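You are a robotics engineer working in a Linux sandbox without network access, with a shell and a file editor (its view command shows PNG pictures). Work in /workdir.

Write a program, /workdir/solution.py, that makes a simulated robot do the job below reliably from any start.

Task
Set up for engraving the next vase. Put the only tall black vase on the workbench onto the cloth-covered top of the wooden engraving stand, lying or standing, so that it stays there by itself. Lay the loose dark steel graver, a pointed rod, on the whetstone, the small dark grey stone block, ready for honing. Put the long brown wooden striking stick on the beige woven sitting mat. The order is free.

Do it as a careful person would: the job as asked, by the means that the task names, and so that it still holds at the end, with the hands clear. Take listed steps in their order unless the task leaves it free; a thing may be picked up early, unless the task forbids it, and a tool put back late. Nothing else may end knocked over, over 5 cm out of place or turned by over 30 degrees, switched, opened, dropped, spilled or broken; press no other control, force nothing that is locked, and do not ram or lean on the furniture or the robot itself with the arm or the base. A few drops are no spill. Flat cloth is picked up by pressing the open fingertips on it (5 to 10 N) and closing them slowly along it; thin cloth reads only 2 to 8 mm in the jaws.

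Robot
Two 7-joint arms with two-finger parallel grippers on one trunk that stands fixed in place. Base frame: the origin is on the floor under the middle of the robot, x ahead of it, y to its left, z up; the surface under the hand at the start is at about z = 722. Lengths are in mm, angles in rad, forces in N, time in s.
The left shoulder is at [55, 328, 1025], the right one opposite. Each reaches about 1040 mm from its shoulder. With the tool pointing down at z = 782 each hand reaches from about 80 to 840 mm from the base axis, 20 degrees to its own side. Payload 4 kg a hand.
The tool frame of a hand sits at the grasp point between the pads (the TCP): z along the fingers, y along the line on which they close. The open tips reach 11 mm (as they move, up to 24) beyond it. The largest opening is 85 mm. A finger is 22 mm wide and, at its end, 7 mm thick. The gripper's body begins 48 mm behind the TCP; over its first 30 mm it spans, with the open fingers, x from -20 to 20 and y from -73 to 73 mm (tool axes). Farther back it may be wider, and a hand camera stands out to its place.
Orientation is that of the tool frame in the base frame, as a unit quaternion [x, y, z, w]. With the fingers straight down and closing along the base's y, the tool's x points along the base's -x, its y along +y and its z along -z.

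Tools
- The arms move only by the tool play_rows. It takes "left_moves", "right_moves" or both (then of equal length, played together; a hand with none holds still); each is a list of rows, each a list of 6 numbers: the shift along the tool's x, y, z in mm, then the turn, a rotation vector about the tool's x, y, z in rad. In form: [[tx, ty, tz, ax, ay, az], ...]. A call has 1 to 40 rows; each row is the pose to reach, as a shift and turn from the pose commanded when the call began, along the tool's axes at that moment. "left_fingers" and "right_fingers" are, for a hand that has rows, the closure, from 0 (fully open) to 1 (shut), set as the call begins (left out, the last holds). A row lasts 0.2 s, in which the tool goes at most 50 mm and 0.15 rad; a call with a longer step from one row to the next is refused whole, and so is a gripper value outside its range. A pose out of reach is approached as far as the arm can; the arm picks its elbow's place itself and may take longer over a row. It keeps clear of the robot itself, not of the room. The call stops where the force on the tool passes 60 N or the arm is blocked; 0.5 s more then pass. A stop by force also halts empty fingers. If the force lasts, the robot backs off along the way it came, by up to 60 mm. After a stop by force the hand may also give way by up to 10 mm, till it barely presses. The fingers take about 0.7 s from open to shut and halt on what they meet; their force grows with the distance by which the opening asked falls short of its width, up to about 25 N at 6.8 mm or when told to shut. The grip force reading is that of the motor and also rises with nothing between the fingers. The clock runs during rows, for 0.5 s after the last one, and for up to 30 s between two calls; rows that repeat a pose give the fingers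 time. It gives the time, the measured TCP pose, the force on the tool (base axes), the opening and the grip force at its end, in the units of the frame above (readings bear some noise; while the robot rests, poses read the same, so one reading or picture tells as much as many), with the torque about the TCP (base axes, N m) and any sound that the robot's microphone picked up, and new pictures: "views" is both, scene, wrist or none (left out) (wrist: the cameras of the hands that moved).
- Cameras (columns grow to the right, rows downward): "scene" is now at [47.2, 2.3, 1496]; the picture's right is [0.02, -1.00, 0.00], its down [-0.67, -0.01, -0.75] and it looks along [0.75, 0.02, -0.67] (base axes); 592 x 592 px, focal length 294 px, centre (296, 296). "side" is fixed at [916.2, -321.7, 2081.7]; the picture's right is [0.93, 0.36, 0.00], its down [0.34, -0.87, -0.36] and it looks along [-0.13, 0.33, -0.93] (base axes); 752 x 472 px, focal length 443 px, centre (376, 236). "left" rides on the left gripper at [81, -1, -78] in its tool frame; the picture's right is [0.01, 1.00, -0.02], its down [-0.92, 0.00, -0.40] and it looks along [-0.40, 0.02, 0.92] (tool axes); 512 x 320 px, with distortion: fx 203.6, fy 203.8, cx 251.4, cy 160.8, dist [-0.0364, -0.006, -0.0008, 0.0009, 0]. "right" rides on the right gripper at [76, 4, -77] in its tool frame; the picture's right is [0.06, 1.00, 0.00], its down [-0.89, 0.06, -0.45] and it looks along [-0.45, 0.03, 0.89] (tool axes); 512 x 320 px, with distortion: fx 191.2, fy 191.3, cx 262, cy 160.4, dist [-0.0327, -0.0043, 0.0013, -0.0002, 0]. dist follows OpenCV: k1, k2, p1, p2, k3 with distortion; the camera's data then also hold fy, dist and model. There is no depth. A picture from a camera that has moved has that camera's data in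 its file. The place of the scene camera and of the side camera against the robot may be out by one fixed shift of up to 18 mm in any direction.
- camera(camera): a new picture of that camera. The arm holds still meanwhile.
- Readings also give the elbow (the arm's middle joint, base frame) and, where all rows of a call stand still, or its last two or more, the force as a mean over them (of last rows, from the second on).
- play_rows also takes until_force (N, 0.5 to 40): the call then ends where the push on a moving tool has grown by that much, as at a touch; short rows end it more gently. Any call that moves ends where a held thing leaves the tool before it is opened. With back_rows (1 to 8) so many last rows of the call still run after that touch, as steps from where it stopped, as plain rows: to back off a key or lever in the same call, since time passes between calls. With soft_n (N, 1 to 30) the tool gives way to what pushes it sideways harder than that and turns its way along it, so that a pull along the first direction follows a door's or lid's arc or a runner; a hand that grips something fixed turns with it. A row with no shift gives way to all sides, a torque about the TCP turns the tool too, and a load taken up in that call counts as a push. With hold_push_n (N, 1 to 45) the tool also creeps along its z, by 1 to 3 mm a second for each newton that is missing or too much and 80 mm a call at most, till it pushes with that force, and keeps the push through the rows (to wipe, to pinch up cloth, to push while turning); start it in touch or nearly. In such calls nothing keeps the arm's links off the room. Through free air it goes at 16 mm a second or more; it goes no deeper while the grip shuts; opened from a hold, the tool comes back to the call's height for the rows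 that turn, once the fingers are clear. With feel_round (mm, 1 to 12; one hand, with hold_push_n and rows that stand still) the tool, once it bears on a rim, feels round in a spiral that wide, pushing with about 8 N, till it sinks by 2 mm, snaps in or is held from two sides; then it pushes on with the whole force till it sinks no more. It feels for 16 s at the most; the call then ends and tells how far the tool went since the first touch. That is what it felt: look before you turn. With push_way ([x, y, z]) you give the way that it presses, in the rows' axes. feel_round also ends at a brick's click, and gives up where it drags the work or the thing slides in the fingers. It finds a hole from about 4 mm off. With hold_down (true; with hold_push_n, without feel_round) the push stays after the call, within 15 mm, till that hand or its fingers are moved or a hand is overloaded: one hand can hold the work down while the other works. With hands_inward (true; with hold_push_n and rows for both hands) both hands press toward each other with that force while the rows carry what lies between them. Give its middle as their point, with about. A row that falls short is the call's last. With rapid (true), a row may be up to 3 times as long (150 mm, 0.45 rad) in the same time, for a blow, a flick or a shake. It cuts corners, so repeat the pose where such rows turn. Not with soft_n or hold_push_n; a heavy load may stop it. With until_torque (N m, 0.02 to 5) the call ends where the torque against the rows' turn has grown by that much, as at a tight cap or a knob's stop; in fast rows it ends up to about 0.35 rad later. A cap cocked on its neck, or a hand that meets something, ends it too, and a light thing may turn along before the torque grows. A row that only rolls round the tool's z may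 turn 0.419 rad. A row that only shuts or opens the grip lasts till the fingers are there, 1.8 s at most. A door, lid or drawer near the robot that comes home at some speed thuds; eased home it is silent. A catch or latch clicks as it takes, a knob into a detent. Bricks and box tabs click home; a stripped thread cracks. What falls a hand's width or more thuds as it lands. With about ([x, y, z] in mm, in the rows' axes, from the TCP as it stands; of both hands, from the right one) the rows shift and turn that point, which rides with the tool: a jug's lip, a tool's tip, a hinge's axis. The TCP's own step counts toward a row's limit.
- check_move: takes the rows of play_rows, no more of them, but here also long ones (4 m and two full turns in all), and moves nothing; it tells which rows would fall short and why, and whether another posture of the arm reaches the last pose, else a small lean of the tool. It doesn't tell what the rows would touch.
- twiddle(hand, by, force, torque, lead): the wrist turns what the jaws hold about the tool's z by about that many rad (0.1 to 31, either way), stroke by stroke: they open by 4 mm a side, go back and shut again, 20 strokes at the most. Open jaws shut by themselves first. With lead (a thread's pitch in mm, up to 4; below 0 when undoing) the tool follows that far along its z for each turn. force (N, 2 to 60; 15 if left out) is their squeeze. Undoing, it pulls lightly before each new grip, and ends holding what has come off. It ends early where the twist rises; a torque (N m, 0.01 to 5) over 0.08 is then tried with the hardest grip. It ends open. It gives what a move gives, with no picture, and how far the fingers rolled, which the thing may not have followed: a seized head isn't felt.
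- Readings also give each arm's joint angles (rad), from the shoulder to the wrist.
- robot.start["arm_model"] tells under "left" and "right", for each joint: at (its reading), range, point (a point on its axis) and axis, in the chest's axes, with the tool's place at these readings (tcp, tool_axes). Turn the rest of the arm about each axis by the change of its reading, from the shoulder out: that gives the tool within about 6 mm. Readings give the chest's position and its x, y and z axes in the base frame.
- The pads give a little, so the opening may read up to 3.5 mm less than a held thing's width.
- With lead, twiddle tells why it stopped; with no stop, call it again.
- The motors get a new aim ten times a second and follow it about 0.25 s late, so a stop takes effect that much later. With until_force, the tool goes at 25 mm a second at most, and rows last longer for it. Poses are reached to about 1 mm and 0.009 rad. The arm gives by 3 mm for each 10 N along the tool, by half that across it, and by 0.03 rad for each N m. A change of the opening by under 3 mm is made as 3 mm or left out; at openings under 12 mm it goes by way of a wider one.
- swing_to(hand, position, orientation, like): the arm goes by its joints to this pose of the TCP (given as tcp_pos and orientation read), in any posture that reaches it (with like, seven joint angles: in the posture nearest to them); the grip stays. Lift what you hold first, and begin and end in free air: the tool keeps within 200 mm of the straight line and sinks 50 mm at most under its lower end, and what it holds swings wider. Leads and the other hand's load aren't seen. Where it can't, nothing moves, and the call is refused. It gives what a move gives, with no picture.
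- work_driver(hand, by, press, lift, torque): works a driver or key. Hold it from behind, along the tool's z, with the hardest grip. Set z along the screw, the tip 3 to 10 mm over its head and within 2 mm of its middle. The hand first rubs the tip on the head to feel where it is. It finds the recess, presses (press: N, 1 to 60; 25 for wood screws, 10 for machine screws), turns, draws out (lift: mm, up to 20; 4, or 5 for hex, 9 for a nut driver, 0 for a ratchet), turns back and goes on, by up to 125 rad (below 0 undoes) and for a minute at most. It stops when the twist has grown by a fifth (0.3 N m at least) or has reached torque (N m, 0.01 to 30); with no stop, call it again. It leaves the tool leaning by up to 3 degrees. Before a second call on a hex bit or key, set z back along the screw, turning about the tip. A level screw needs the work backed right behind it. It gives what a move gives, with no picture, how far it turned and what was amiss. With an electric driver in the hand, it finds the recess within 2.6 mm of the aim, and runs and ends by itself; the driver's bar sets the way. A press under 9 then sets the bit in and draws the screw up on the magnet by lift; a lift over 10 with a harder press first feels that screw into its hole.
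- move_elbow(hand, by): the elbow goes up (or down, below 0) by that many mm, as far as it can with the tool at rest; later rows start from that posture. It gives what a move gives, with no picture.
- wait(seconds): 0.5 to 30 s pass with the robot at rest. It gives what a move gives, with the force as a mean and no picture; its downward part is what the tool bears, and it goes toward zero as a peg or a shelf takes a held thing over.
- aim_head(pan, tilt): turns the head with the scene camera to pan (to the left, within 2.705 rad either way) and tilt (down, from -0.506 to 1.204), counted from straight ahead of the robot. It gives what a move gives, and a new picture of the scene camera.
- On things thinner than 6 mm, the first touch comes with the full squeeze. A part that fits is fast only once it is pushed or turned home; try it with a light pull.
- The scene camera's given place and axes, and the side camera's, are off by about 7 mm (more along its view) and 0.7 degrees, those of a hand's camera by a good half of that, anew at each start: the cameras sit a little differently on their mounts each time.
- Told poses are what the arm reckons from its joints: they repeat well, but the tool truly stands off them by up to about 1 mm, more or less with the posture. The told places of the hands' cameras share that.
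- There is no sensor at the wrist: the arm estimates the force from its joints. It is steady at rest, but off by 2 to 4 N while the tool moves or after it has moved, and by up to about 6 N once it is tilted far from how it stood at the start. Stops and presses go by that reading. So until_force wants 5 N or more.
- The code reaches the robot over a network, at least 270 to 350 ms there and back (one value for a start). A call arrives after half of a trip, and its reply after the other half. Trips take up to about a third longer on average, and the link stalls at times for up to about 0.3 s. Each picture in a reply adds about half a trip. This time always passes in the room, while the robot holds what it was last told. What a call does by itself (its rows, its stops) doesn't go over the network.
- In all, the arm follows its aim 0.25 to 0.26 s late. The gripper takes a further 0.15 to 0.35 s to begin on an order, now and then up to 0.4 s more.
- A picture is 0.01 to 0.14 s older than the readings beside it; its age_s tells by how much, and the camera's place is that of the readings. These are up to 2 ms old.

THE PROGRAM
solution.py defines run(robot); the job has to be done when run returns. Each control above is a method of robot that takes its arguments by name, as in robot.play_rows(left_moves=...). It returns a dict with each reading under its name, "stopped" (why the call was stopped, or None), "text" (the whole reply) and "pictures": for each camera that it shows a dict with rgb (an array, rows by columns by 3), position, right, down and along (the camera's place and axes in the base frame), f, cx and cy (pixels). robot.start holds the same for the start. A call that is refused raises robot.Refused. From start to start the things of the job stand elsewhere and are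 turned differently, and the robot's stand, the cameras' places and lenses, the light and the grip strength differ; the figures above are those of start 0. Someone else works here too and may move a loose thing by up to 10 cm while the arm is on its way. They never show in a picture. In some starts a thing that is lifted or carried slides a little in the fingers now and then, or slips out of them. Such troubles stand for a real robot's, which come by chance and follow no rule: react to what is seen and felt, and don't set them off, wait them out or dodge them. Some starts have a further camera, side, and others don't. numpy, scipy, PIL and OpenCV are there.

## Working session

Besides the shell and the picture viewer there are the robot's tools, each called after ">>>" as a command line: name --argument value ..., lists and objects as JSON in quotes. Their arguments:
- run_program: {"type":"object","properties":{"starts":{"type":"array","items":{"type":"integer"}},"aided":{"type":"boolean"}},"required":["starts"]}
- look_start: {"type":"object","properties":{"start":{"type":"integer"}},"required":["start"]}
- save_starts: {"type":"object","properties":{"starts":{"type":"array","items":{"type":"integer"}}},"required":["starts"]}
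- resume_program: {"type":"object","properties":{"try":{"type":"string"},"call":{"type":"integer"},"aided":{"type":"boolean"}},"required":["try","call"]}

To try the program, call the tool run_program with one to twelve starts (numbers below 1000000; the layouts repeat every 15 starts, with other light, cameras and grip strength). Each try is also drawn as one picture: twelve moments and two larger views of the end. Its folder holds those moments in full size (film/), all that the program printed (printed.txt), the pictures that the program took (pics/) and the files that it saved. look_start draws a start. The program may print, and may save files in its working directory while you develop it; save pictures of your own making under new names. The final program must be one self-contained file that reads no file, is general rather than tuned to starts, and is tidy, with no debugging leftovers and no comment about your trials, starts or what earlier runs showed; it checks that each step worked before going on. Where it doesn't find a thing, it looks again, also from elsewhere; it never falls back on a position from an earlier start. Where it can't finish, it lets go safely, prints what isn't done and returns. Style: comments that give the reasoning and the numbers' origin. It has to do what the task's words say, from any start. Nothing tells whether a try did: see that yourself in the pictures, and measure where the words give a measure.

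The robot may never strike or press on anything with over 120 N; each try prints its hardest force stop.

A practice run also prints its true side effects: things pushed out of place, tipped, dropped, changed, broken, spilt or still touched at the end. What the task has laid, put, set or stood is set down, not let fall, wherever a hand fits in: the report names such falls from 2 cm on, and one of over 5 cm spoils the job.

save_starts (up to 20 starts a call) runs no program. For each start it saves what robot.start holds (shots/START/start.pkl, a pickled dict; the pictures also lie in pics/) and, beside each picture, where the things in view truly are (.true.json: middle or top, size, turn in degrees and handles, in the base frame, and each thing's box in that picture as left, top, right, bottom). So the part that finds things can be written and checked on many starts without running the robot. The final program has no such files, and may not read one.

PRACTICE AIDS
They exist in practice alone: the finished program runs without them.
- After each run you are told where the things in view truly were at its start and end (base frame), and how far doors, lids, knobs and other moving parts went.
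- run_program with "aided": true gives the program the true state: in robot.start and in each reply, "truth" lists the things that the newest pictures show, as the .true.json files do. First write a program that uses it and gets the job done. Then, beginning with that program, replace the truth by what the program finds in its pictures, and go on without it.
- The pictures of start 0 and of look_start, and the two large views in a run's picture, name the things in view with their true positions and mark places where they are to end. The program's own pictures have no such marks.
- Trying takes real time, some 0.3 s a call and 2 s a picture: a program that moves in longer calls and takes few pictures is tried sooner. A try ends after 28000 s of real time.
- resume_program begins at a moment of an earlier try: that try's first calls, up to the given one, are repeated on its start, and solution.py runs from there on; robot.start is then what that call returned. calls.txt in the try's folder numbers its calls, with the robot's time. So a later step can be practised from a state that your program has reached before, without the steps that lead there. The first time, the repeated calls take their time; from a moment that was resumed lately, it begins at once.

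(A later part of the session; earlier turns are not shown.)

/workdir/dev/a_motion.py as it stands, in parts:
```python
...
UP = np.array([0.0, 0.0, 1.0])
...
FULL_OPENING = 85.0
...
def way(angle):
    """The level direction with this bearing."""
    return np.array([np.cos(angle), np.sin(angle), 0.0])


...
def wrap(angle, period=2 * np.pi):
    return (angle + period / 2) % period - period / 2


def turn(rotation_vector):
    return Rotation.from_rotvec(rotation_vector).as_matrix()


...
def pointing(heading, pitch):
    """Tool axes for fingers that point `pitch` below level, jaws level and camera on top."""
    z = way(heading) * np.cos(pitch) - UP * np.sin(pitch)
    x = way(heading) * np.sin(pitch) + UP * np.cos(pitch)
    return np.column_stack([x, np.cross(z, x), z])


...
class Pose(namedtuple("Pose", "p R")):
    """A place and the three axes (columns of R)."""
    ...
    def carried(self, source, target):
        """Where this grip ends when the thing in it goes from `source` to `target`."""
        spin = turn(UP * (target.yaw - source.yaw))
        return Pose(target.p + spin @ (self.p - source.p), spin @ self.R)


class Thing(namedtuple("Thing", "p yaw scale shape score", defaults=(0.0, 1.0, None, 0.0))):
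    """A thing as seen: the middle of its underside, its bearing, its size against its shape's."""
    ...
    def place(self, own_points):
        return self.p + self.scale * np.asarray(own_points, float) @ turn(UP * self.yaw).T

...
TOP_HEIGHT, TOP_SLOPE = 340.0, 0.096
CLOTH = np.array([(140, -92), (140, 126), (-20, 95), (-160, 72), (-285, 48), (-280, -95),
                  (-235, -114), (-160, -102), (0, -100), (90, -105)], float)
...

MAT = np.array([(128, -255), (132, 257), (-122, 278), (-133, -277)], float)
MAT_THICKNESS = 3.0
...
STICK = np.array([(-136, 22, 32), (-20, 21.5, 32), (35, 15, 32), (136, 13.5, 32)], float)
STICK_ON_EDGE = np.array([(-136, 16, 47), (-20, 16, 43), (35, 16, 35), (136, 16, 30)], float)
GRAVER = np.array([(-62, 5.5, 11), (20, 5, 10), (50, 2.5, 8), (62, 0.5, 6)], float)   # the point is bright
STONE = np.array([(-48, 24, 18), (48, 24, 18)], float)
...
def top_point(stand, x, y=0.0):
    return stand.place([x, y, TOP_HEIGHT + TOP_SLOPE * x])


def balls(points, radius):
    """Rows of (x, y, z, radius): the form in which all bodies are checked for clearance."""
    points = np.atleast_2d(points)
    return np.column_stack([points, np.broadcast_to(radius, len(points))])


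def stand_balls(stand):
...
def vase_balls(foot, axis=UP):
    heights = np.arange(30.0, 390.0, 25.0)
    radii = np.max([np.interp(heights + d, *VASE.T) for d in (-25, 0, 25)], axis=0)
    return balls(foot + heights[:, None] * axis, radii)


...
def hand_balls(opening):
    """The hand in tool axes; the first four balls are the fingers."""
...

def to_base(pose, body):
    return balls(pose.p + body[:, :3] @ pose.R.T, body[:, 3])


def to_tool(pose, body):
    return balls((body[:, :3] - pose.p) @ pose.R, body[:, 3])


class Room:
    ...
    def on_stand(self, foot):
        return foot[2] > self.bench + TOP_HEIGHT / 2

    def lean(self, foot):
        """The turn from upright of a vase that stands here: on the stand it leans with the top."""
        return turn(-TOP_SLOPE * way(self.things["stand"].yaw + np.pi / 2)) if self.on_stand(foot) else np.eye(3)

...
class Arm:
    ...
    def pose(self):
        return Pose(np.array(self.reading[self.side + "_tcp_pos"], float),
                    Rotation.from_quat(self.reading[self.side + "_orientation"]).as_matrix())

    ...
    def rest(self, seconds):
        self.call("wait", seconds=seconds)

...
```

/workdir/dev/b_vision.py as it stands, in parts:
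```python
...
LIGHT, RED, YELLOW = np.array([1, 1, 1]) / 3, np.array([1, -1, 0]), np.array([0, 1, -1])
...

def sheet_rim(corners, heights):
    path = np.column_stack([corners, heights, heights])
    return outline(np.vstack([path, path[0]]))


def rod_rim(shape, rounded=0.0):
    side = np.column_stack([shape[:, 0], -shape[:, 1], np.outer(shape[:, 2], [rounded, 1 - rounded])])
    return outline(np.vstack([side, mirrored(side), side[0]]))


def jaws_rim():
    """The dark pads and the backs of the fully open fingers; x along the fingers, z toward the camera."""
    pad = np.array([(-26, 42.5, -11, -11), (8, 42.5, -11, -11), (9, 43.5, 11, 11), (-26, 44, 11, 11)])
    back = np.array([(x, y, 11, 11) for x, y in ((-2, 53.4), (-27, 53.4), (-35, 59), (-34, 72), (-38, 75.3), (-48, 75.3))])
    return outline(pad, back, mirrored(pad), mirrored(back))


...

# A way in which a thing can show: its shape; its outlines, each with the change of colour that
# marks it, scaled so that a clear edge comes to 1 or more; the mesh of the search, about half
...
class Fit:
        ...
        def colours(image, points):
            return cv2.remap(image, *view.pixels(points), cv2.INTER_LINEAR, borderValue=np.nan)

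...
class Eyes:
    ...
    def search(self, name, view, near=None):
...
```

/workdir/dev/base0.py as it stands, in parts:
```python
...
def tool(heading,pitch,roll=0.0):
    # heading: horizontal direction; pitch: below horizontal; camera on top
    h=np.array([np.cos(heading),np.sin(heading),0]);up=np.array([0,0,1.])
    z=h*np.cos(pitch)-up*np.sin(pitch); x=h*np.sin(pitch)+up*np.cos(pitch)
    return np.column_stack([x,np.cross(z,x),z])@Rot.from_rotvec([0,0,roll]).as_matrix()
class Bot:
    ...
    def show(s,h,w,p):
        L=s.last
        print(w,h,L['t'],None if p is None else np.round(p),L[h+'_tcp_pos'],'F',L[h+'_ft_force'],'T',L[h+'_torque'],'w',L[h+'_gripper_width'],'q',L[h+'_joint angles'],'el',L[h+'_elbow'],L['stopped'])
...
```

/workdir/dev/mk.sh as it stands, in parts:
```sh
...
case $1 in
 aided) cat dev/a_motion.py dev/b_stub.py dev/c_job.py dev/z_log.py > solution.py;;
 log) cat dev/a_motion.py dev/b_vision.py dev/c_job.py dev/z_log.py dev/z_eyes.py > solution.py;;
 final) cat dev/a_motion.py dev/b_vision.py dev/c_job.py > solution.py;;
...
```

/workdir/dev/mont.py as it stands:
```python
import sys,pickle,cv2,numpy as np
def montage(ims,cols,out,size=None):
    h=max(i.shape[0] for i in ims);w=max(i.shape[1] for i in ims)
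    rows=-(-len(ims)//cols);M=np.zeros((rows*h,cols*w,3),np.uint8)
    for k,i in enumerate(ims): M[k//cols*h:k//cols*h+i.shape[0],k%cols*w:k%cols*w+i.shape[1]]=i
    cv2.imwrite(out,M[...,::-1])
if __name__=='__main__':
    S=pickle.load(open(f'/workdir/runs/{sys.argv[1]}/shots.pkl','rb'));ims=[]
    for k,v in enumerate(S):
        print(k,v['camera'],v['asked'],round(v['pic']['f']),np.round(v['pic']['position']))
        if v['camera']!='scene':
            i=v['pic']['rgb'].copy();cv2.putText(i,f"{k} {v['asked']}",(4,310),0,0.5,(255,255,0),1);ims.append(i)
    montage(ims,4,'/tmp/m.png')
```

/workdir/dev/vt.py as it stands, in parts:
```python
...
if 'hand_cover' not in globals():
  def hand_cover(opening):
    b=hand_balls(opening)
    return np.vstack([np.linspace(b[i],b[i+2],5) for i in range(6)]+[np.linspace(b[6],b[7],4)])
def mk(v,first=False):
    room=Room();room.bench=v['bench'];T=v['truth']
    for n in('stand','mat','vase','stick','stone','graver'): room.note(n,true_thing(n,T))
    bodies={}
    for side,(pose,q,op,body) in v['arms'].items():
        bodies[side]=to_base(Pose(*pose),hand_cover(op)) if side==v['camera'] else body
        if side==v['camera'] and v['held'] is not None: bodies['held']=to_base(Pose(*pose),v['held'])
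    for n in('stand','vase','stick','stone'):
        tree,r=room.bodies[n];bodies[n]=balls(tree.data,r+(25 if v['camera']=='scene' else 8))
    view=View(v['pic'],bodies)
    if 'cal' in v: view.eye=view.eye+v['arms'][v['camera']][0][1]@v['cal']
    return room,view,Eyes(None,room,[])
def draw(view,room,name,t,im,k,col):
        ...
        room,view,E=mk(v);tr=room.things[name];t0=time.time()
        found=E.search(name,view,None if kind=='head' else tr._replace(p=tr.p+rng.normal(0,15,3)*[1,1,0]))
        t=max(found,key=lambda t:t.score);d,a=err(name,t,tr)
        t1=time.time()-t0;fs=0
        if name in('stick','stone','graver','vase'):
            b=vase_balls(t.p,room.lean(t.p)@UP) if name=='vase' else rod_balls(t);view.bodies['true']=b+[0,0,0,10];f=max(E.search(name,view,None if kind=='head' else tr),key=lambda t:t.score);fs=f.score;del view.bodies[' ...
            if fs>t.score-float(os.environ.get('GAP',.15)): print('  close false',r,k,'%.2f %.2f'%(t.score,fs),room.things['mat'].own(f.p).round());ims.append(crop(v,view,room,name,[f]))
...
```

View /tmp/m.png

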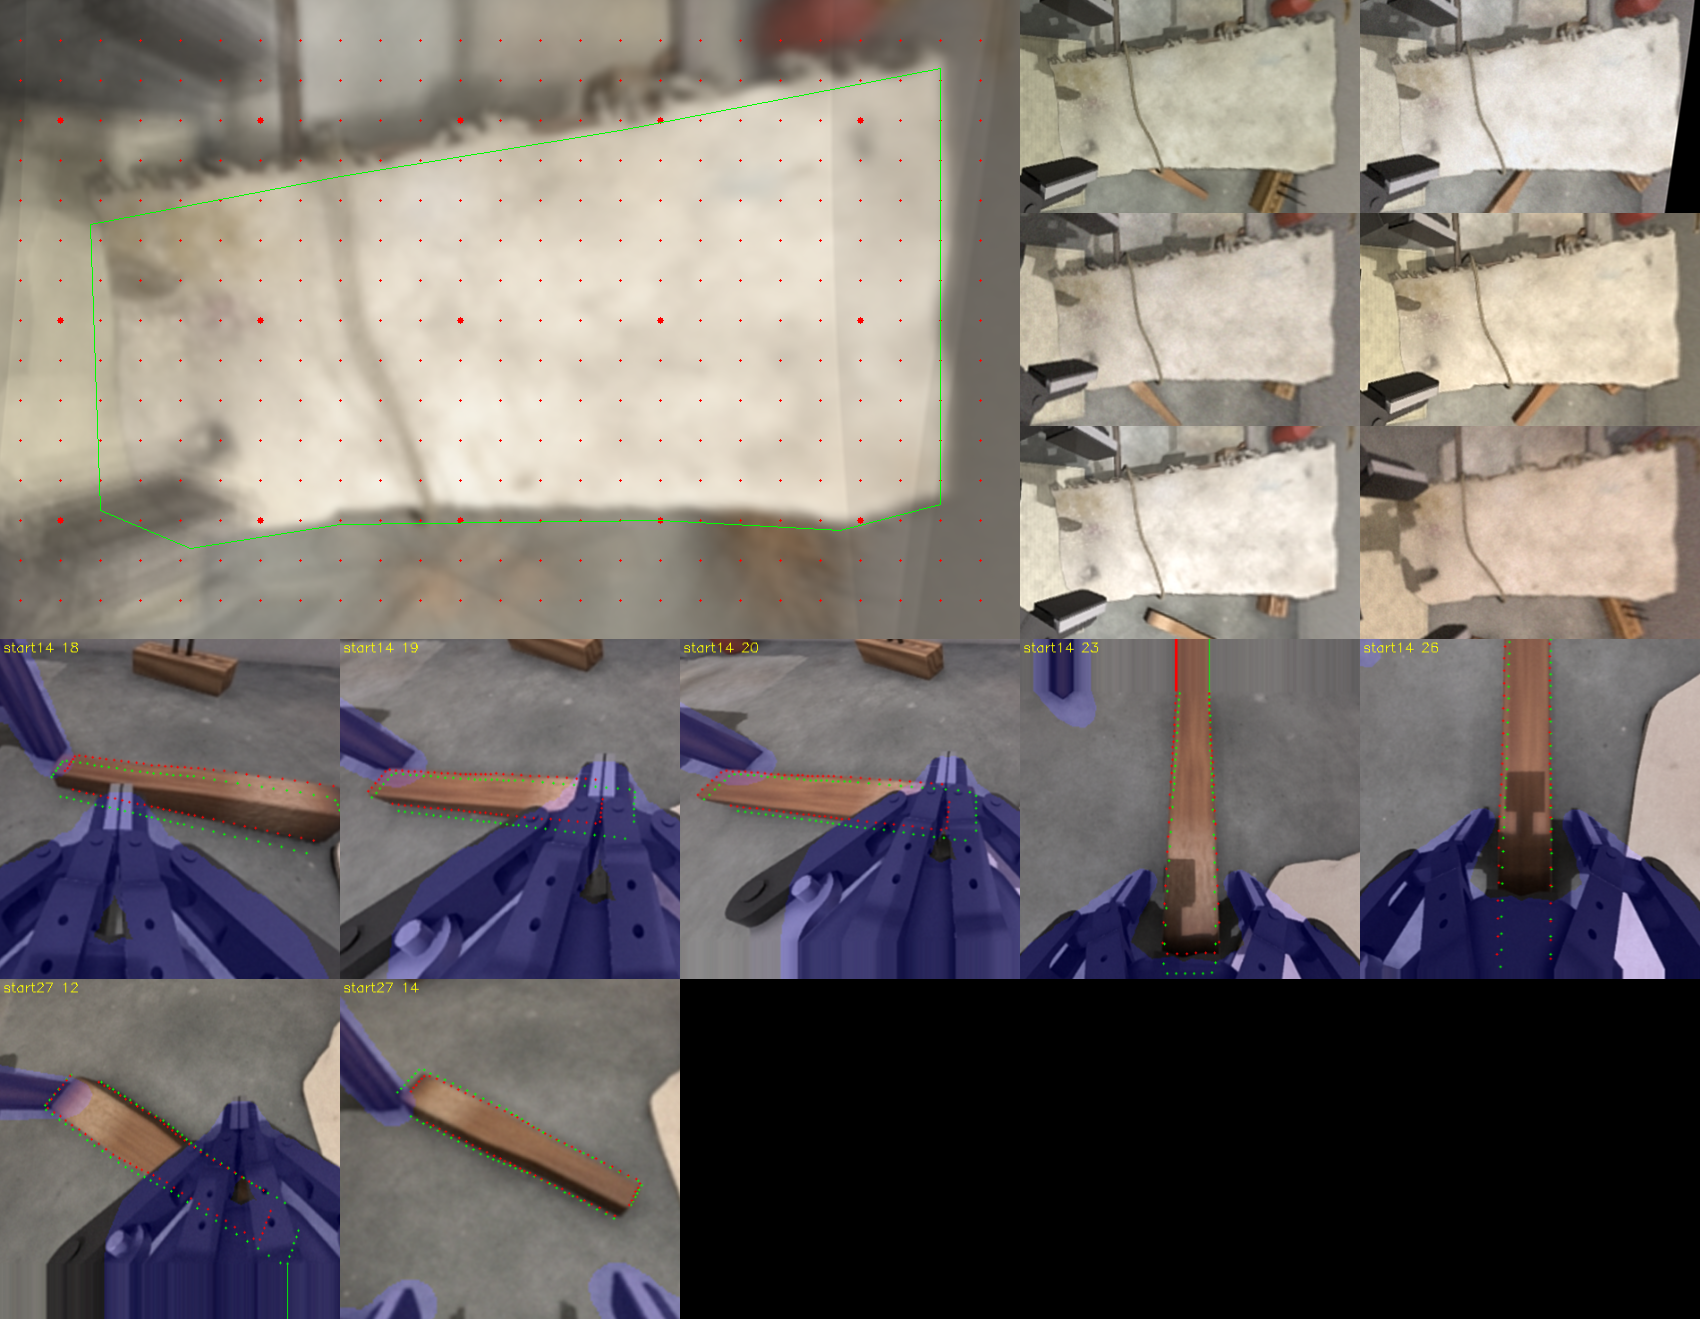

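```bash
cd /workdir
python3 - <<'E'
p='dev/a_motion.py';s=open(p).read()
old=s[s.index("CLOTH = np.array"):s.index("MAT = np.array")]
s=s.replace(old,'''CLOTH = np.array([(143, -86), (142, 130), (-20, 102), (-160, 79), (-280, 54), (-268, -90),
                  (-235, -108), (-160, -96), (0, -94), (90, -100)], float)
CORD = np.array([(-165, 72), (-155, 0), (-128, -55), (-119, -90)], float)   # 6 mm thick, tied across the cloth

''')
old=s[s.index("def to_base(pose"):s.index("def to_tool(pose")]
s=s.replace(old,'''def hand_cover(opening):
    """The fingers, their links and the palm without gaps, as the hand's own camera sees them."""
    joints = hand_balls(opening)
    return np.vstack([np.linspace(joints[a], joints[b], 5) for a, b in [*zip(range(6), range(2, 8)), (6, 7)]])


'''+old)
open(p,'w').write(s)

p='dev/b_vision.py';s=open(p).read()
s=s[:s.index("# A way in which a thing can show")]
s=s.replace('''def sheet_rim(corners, heights):
    path = np.column_stack([corners, heights, heights])
''','''def sheet_rim(corners, height, slope=0.0):
    path = np.column_stack([corners, height + slope * corners[:, [0, 0]]])
''')
s+='''def line_doubts(colour, light):
    """Rims and edges make thin lines like a graver, but they run on, or they part unlike surfaces."""
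    doubts = 0
    for x in GRAVER[[0, -1], 0] * 1.3:   # cuts of 3 mm steps across its line, 19 mm beyond each end
        cut = colour(np.linspace((x, -30, 5), (x, 30, 5), 21))
        ridge = np.nan_to_num(cut[:, 4:-4] - np.maximum(cut[:, :-8], cut[:, 8:])).max(axis=1, initial=0)
        doubts += 0.25 * np.tanh(ridge ** 2 / 2)
    beside = np.array(list(itertools.product((-45, -20, 5, 30), (13, 20), [5])))
    return doubts + 0.5 * np.nan_to_num(np.tanh((light(beside) - light(beside * [1, -1, 1])) ** 2)).mean(axis=1)


# A way in which a thing can show. Each cue is an outline and the change of colour that marks
# it, scaled so that a clear edge comes to 1 or more. `mesh` is the spacing of the search, about
# a quarter of the thing's width; `length` is 0 if its bearing does not matter; `spread` is by
# how much its size may differ from the shape's.
Guise = namedtuple("Guise", "cues mesh length spread shape doubts", defaults=(None, None))
BROWN = RED + 0.3 * YELLOW
GUISES = {
    "mat": [Guise([(sheet_rim(MAT, MAT_THICKNESS), 10 * YELLOW + 2 * LIGHT)], 40, 600, 0.06)],
    "stand": [Guise([(sheet_rim(CLOTH, TOP_HEIGHT, TOP_SLOPE), 4 * LIGHT),
                     (sheet_rim(np.vstack([CORD - [3, 0], CORD[::-1] + [3, 0]]), TOP_HEIGHT + 3, TOP_SLOPE),
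                      -6 * LIGHT)], 25, 560, 0.0)],
    "vase": [Guise([(vase_rim, 4 * (RED + YELLOW) - 3 * LIGHT), (ring_rim, 5 * BROWN)], 10, 0, 0.0)],
    "stick": [Guise([(rod_rim(shape), 7 * BROWN)], 13, 272, 0.1, shape) for shape in (STICK, STICK_ON_EDGE)],
    # The stone is a violet grey; the cases and the phone near it are as dark, but green or blue.
    "stone": [Guise([(rod_rim(STONE), 6 * (RED - YELLOW) - 1.5 * LIGHT)], 13, 110, 0.1, STONE)],
    # Steel mirrors, so the graver may be lighter or darker than the bench, but it is always browner.
    "graver": [Guise([(rod_rim(GRAVER[:-1], rounded=0.3), 18 * BROWN - LIGHT),
                      (rod_rim(GRAVER[-2:], rounded=0.4), 3 * LIGHT)], 5, 125, 0.04, GRAVER, line_doubts)],
}
JAWS = Guise([(jaws_rim(), -3 * LIGHT)], 3, 0, 0.15)
# A thing is found where over half of its outline shows; far less will do to see that it has not moved.
FOUND, STILL_THERE = 0.55, 0.25


def level(height):
    return Pose(UP * height, np.eye(3))


def disc(centre, radius, mesh):
    """Spots all over a level disc."""
    line = np.arange(-(radius // mesh), radius // mesh + 1) * mesh
    spots = np.stack(np.meshgrid(line, line, [0.0]), axis=-1).reshape(-1, 3)
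    return centre + spots[np.linalg.norm(spots, axis=1) <= radius]


class View:
    """A picture, its camera, and the bodies that may stand between it and a thing."""

    def __init__(self, picture, bodies):
        self.eye = np.array(picture["position"], float)
        self.axes = np.array([picture["right"], picture["down"], picture["along"]], float)
        self.focal = float(picture["f"]), float(picture.get("fy", picture["f"]))
        self.centre = float(picture["cx"]) - 0.5, float(picture["cy"]) - 0.5   # OpenCV counts from a pixel's middle
        self.lens = [float(k) for k in picture.get("dist", ())]
        # The blur and the 6 grey levels added keep the grain of dark places from ruling.
        self.colours = np.log(cv2.GaussianBlur(np.float32(picture["rgb"]), (0, 0), 0.8) + 6)
        self.bodies = bodies

    def pixels(self, points):
        """Columns and rows of points given in the camera's axes."""
        depth = np.maximum(points[..., 2], 1)
        x, y = points[..., 0] / depth, points[..., 1] / depth
        if self.lens:
            k1, k2, p1, p2, k3 = self.lens
            square = np.minimum(x * x + y * y, 3)   # farther out than 60 degrees the polynomial folds back
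            gain = 1 + square * (k1 + square * (k2 + square * k3)) + 2 * np.clip(p1 * y + p2 * x, -0.02, 0.02)
            x, y = x * gain + p2 * square, y * gain + p1 * square
        return np.float32(self.focal[0] * x + self.centre[0]), np.float32(self.focal[1] * y + self.centre[1])

    def sample(self, image, points):
        return cv2.remap(image, *self.pixels(points), cv2.INTER_LINEAR, borderValue=np.nan)

    def hidden(self, ignore):
        """The pixels that the bodies cover."""
        body = np.vstack([body for name, body in self.bodies.items() if name not in ignore])
        mask = np.zeros(self.colours.shape[:2], np.uint8)
        circle = np.array([way(angle)[:2] for angle in np.arange(12) * np.pi / 6])
        for centre, radius in zip((body[:, :3] - self.eye) @ self.axes.T, body[:, 3]):
            if centre[2] > radius:
                across = np.linalg.svd(centre[None])[2][1:]
                cv2.fillConvexPoly(mask, np.int32(np.column_stack(self.pixels(centre + radius * circle @ across))), 1)
        return mask > 0

    def misplacement(self, tool):
        """How sure it is where this hand camera truly sits, and that place against the told one.

        The told place is good to some 5 mm only, but the open fingers in the picture are exact.
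        """
        axes = pointing(0, 0).T
        own = copy.copy(self)
        own.eye, own.axes = (self.eye - tool.p) @ tool.R @ axes, self.axes @ tool.R @ axes
        jaws = Fit(own, False, JAWS, level(0)).best(disc(0, 18, JAWS.mesh))
        return jaws.score, axes @ (jaws.own(own.eye) - own.eye)


class Fit:
    """Seeks a guise on a plane, the `ground`, in one view. A pose is a row (x, y, yaw, scale)."""

    def __init__(self, view, hidden, guise, ground, scale=1.0):
        self.view, self.guise, self.ground, self.scale = view, guise, ground, scale
        *self.images, self.light = (np.where(hidden, np.nan, view.colours @ np.float32(colour))
                                    for _, colour in [*guise.cues, (None, LIGHT)])

    def feet(self, poses):
        normal = self.ground.R[:, 2]
        return np.column_stack([poses[:, :2], (self.ground.p @ normal - poses[:, :2] @ normal[:2]) / normal[2]])

    def scores(self, poses, reach, rough=False):
        """The mean contrast, from -1 to 1, between `reach` mm inside the outline and as far outside."""
        view, scales = self.view, poses[:, 3, None, None]
        axes, offsets = self.ground.R @ turn(np.outer(poses[:, 2], UP)), self.feet(poses) - view.eye
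        eyes = np.float32(-offsets[:, None] @ axes / scales)[:, 0]
        to_camera = np.float32(axes.transpose(0, 2, 1) @ view.axes.T * scales)
        origins = np.float32(offsets @ view.axes.T)[:, None]
        votes = []
        for (rim, _), image in zip(self.guise.cues[:1 if rough else None], self.images):
            points, normals = rim(eyes)
            some = slice(None, None, points.shape[1] // 12 if rough else 1)
            points = np.float32(points[:, some]) @ to_camera + origins
            # An edge is spread over about 3 pixels.
            steps = np.float32(normals[:, some]) @ to_camera * np.maximum(reach, 1.7 * points[..., 2:] / view.focal[0])
            votes.append(np.tanh(view.sample(image, points - steps) - view.sample(image, points + steps)))
        votes = np.hstack(votes)
        # A hidden point counts as a fifth of a missing one: a glimpse of some edge is not yet the thing.
        scores = np.nansum(votes, axis=1) / (votes.shape[1] - 0.8 * np.isnan(votes).sum(axis=1))
        if self.guise.doubts and not rough:
            scores -= self.guise.doubts(lambda points: view.sample(self.images[0], points @ to_camera + origins),
                                        lambda points: view.sample(self.light, points @ to_camera + origins))
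        # Where a thing's ends do not both show, it keeps the size that it had.
        return scores - 0.4 * np.abs(poses[:, 3] - self.scale)

    def best(self, spots):
        """The thing that fits best, on or near one of these spots."""
        _, mesh, length, spread, shape, _ = self.guise
        swing = 2.5 / length if length else 0.0   # the turn that moves its ends by a little over 1 mm
        # First with a dozen points of the outline, and through half a turn: end for end it is much the same.
        poses = np.vstack([np.column_stack([spots[:, :2], np.tile([yaw, self.scale], (len(spots), 1))])
                           for yaw in np.arange(0, np.pi, swing * mesh or np.pi)])
        scores = np.concatenate([self.scores(part, 0.8 * mesh, rough=True)
                                 for part in np.array_split(poses, len(poses) // 4000 + 1)])
        changes = {(0, 0, np.pi * flip, 0.6 * spread * size) for flip in (False, length > 0) for size in (-1, 0, 1)}
        poses = (poses[np.argsort(-scores)[:800], None] + sorted(changes)).reshape(-1, 4)
        scores = self.scores(poses, 0.8 * mesh)
        # Then ever fewer of the best ones climb, in ever smaller steps.
        moves = np.unique(np.array(list(itertools.product((-1, 0, 1), repeat=4))) * [1, 1, swing, spread / mesh], axis=0)
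        for count, step in zip((80, 40, 20, 10, 6, 4, 2), mesh * 0.5 * 0.62 ** np.arange(7)):
            tried = poses[np.argsort(-scores)[:count], None] + moves * step
            tried[..., 3] = np.clip(tried[..., 3], 1 - spread, 1 + spread)
            scores = self.scores(tried.reshape(-1, 4), float(step)).reshape(len(tried), -1)
            poses, scores = tried[np.arange(len(tried)), scores.argmax(axis=1)], scores.max(axis=1)
        i = scores.argmax()
        return Thing(self.feet(poses)[i], wrap(poses[i, 2]), poses[i, 3], shape, scores[i])


class Eyes:
    """Takes pictures and finds the things in them."""

    def __init__(self, robot, room, arms):
        self.robot, self.room, self.arms = robot, room, arms
        self.head_shift = np.zeros(3)
        # The surest reading of each hand camera's place so far; under 0.62 the told place is kept.
        self.hand_shifts = {arm: (0.62, np.zeros(3)) for arm in arms}
        self.refuted = {name: [] for name in GUISES}   # spots where a closer look showed no such thing

    def view(self, arm=None, held=None):
        """A picture from this arm's hand, or else from the head. `held` is the body of what is carried."""
        # 15 mm more all round allow for how well the things' places are known.
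        bodies = {name: balls(tree.data, radii + 15) for name, (tree, radii) in self.room.bodies.items() if name in GUISES}
        if held is not None:
            bodies["held"] = held
        if arm:
            arm.rest(0.5)   # a picture is a little older than its pose, so the hand has to be still
        for each in self.arms:
            bodies[each.side] = (to_base(arm.pose, hand_cover(arm.opening)) if each is arm
                                 else each.body(each.joints, each.opening))
        camera = arm.side if arm else "scene"
        view = View(self.robot.camera(camera=camera)["pictures"][camera], bodies)
        if arm and arm.opening > FULL_OPENING - 1:
            self.hand_shifts[arm] = max(self.hand_shifts[arm], view.misplacement(arm.pose), key=lambda pair: pair[0])
        view.eye += arm.pose.R @ self.hand_shifts[arm][1] if arm else self.head_shift
        return view

    def places(self, name, near, mesh):
        """The planes on which a thing is sought, and the spots on each."""
        room, things = self.room, self.room.things
        bench = level(room.bench + MAT_THICKNESS / 2)   # midway between bare bench, paper and mat
        if name == "vase" and "stand" in things and (near is None or room.on_stand(near.p)):
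            top = top_point(things["stand"], -40)
            yield Pose(top, room.lean(top)), disc(top, 150, mesh)
        if near is None:
            # The mat lies somewhere in the arms' reach, the rest in reach of someone who sits on it.
            yield bench, disc(way(0) * 750, 750, mesh) if name == "mat" else disc(things["mat"].p, 700, mesh)
        elif near.p[2] < room.bench + 10:
            yield bench, disc(near.p, 150, mesh)        # it may have been moved by 100 mm
        elif name == "graver":
            stone = things["stone"]
            spots = disc(stone.p, STONE[1, 0], mesh)
            yield level(near.p[2]), spots[np.abs(stone.own(spots)[:, 1]) < STONE[0, 1] - 5]

    def find(self, name, view, near=None, least=FOUND):
        """The thing as this view shows it, anywhere or near where it was; or None."""
        # Nothing that lies on the bench hides the tall things, nor does the stone hide what lies on it.
        ignore = {name, "stand", "stick", "stone"} if name in ("vase", "stand") else {name}
        hidden = view.hidden(ignore | ({"stone"} if near and name == "graver" else set()))
        found = []
        for guise in GUISES[name]:
            for ground, spots in self.places(name, near, guise.mesh):
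                for refuted in self.refuted[name] if near is None else ():
                    spots = spots[np.linalg.norm((spots - refuted)[:, :2], axis=1) > 50]
                found.append(Fit(view, hidden, guise, ground, near.scale if near else 1.0).best(spots))
        thing = max(found, key=lambda thing: thing.score)
        if name == "mat":   # it is much the same either way round: its x is to point away from the robot
            thing = thing._replace(yaw=wrap(thing.yaw, np.pi))
        return thing if thing.score > least else None
'''
open(p,'w').write(s)

p='dev/vt.py';s=open(p).read()
s=s.replace("r+(25 if v['camera']=='scene' else 8))","r+15)")
s=s.replace("found=E.search(name,view,None if kind=='head' else tr._replace(p=tr.p+rng.normal(0,15,3)*[1,1,0]))","found=[E.find(name,view,None if kind=='head' else tr._replace(p=tr.p+rng.normal(0,15,3)*[1,1,0]),-1)]")
s=s.replace("f=max(E.search(name,view,None if kind=='head' else tr),key=lambda t:t.score)","f=E.find(name,view,None if kind=='head' else tr,-1)")
s=s.replace("if name in('stick','stone','graver','vase'):\n            b=vase_balls(t.p,room.lean(t.p)@UP) if name=='vase' else","if 1:\n            b=vase_balls(t.p,room.lean(t.p)@UP) if name=='vase' else stand_balls(t) if name=='stand' else balls(t.place([[x,y,0] for x in range(-130,131,20) for y in range(-270,271,20)]),15) if name=='mat' else")
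s=s.replace("    return room,view,Eyes(None,room,[])","    E=Eyes(None,room,[])\n    if v['camera']=='scene': view.eye+=(room.things['mat'].p-E.find('mat',view).p)*[1,1,0]\n    return room,view,E")
open(p,'w').write(s)
E
export OMP_NUM_THREADS=1 OPENBLAS_NUM_THREADS=1
(for a in "graver head 2" "stick head 3" "vase head 2" "mat head 5" ; do timeout 550 python3 dev/vt.py $a | grep -v "yaw -*1[78]"; done) > /tmp/o1 2>&1 & 
for a in "stand wrist" "stand head 2" "stone head 3" "stone wrist" "graver wrist" "stick wrist" ; do timeout 500 python3 dev/vt.py $a; done; TOL=10 LOW=.3 GAP=0 python3 dev/vt.py vase wrist; wait; cat /tmp/o1
```

```text
start20 2 d [-1. -2.  1.] yaw -0 sc 1.00/1.00 [0.39] 0.2s
  close false 011_start23 2 0.40 0.26 [300. 156.   1.]
start23 2 d [-7. -0.  1.] yaw -1 sc 1.00/1.00 [0.4] 0.2s
  close false 011_start35 2 0.38 0.23 [297.  47.   0.]
start35 2 d [-4.  2.  0.] yaw 0 sc 1.00/1.00 [0.38] 0.2s
stand wrist 18 dx dy yaw scale% score false time
[[-6.8  -3.18 -2.23  0.    0.38  0.18  0.06]
 [-4.87 -2.91 -0.73  0.    0.4   0.2   0.06]
 [-0.91 -0.2  -0.31  0.    0.65  0.22  0.07]
 [ 3.45  3.58  0.44  0.    0.69  0.26  0.07]
 [ 7.43  5.47  1.    0.    0.7   0.35  0.08]]
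  close false 010_start15 0 0.58 0.45 [-600. -266.    2.]
  close false 011_start35 0 0.60 0.47 [-633.  148.    0.]
stand head 18 dx dy yaw scale% score false time
[[-15.12 -13.5   -1.84   0.     0.52   0.35   0.22]
 [-13.66  -3.25  -1.13   0.     0.57   0.35   0.23]
 [ -1.82   0.24  -0.2    0.     0.72   0.38   0.23]
 [  9.54   4.83   0.73   0.     0.78   0.47   0.24]
 [ 18.58  12.1    3.34   0.     0.79   0.5    0.25]]
  close false 011_start14 1 0.80 0.66 [  19. -615.    4.]
stone head 17 dx dy yaw scale% score false time
[[-8.29 -8.19 -3.9  -4.95  0.78  0.5   0.17]
 [-2.05 -5.84 -2.76 -4.33  0.79  0.54  0.17]
 [ 0.78 -0.13 -0.   -1.91  0.86  0.58  0.18]
 [ 4.34  4.38  1.06  1.35  0.91  0.65  0.19]
 [12.97  7.61  1.59  2.13  0.93  0.66  0.19]]
stone wrist 32 dx dy yaw scale% score false time
[[-5.63 -2.97 -1.89 -1.28  0.67  0.32  0.04]
 [-2.01 -0.51 -1.34 -0.73  0.68  0.32  0.05]
 [-0.74  0.73 -0.19  0.05  0.75  0.39  0.06]
 [ 0.5   1.84  1.23  0.88  0.85  0.45  0.07]
 [ 2.48  2.23  1.5   1.14  0.87  0.52  0.07]]
  close false 011_start37 24 0.76 0.61 [ -34. -484.   18.]
graver wrist 48 dx dy yaw scale% score false time
[[-4.24 -1.31 -0.73 -1.54  0.55  0.26  0.09]
 [-2.27 -0.73 -0.17 -0.04  0.68  0.31  0.1 ]
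 [-0.87  0.29  0.61  0.61  0.8   0.4   0.22]
 [ 0.77  1.14  1.16  2.64  0.89  0.52  0.24]
 [ 1.05  1.68  2.63  4.    0.92  0.61  0.25]]
start19 16 d [10. -3.  1.] yaw 1 sc 1.05/1.05 [0.86] 0.4s
start19 17 d [12. -1.  1.] yaw 1 sc 1.05/1.05 [0.85] 0.4s
start19 18 d [11. -3.  1.] yaw 0 sc 1.05/1.05 [0.86] 0.4s
start14 18 d [-12.  -9.  12.] yaw 3 sc 1.04/1.04 [0.84] 0.4s
start14 23 d [16.  2. 12.] yaw 1 sc 1.03/1.04 [0.88] 0.4s
start27 12 d [-12.   4.   1.] yaw -0 sc 1.06/1.07 [0.69] 0.4s
start27 16 d [-29.   1.   1.] yaw 1 sc 1.06/1.07 [0.82] 0.4s
stick wrist 132 dx dy yaw scale% score false time
[[-29.08  -8.94  -1.37  -6.5    0.69   0.04   0.19]
 [ -2.16  -2.64  -0.44  -2.88   0.75   0.08   0.2 ]
 [  0.83  -0.28   0.19  -0.7    0.84   0.13   0.21]
 [  4.99   1.22   0.58   0.     0.89   0.21   0.24]
 [ 15.92   5.14   2.73   1.09   0.93   0.42   0.27]]
start22 4 d [12.  1. -2.] yaw 0 sc 1.00/1.00 [0.79] 0.0s
start14 4 d [11. -3.  3.] yaw 0 sc 1.00/1.00 [0.83] 0.0s
start24 9 d [ 9.  6. -1.] yaw 0 sc 1.00/1.00 [0.71] 0.0s
vase wrist 142 dx dy yaw scale% score false time
[[-2.41 -4.59  0.    0.    0.31  0.13  0.02]
 [ 0.91 -2.26  0.    0.    0.44  0.2   0.02]
 [ 3.74 -0.3   0.    0.    0.72  0.23  0.02]
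 [ 7.22  1.9   0.    0.    0.79  0.28  0.02]
 [12.38  5.6   0.    0.    0.83  0.3   0.04]]
  close false 010_start15 22 0.68 0.57 [ -62. -678.    1.]
  close false 010_start16 26 0.65 0.58 [  57. -574.    1.]
  close false 010_start19 22 0.63 0.58 [ -70. -681.    1.]
  close false 010_start20 41 0.71 0.60 [380.  92.   1.]
  close false 011_start14 28 0.65 0.52 [371. 119.   4.]
  close false 011_start25 22 0.70 0.55 [ -62. -662.    1.]
  close false 011_start26 22 0.69 0.57 [ -62. -665.    0.]
  close false 011_start35 14 0.67 0.61 [375.  84.   0.]
  close false 011_start37 19 0.69 0.61 [ -56. -660.    0.]
graver head 16 dx dy yaw scale% score false time
[[ -21.98   -5.05 -179.93   -2.95    0.63    0.5     2.54]
 [ -19.11   -3.81   -2.1    -0.86    0.65    0.52    2.58]
 [  -3.04   -0.24    2.38    0.      0.71    0.56    2.66]
 [   1.43    3.38  179.75    0.07    0.79    0.6     2.74]
 [   3.15    7.43  179.98    1.05    0.83    0.61    2.77]]
stick head 21 dx dy yaw scale% score false time
[[-10.17 -11.19  -1.3   -6.86   0.77   0.35   1.04]
 [ -5.87  -6.77  -0.43  -5.58   0.84   0.42   1.06]
 [ -0.25  -0.19   0.55  -3.73   0.87   0.47   1.09]
 [ 10.04   4.22   1.08  -1.56   0.91   0.52   1.11]
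 [ 25.07   9.18   1.58   3.63   0.93   0.58   1.16]]
start15 13 d [80. 35.  7.] yaw 0 sc 1.00/1.00 [0.81] 0.2s
start20 20 d [58.  2.  6.] yaw 0 sc 1.00/1.00 [0.81] 0.2s
vase head 45 dx dy yaw scale% score false time
[[-21.17 -18.18   0.     0.     0.79   0.26   0.07]
 [ -7.96 -11.91   0.     0.     0.83   0.32   0.07]
 [  4.89   0.5    0.     0.     0.86   0.38   0.08]
 [ 19.25   7.82   0.     0.     0.89   0.45   0.08]
 [ 80.02  35.04   0.     0.     0.91   0.46   0.09]]
mat head 17 dx dy yaw scale% score false time
[[-1.06 -1.61 -0.57 -0.71  0.75  0.36  0.13]
 [-0.69 -1.11 -0.35  0.13  0.76  0.37  0.13]
 [ 0.06 -0.    0.03  1.15  0.79  0.41  0.14]
 [ 0.5   0.71  0.52  2.76  0.82  0.47  0.15]
 [ 1.09  0.81  0.66  3.71  0.82  0.51  0.16]]
```

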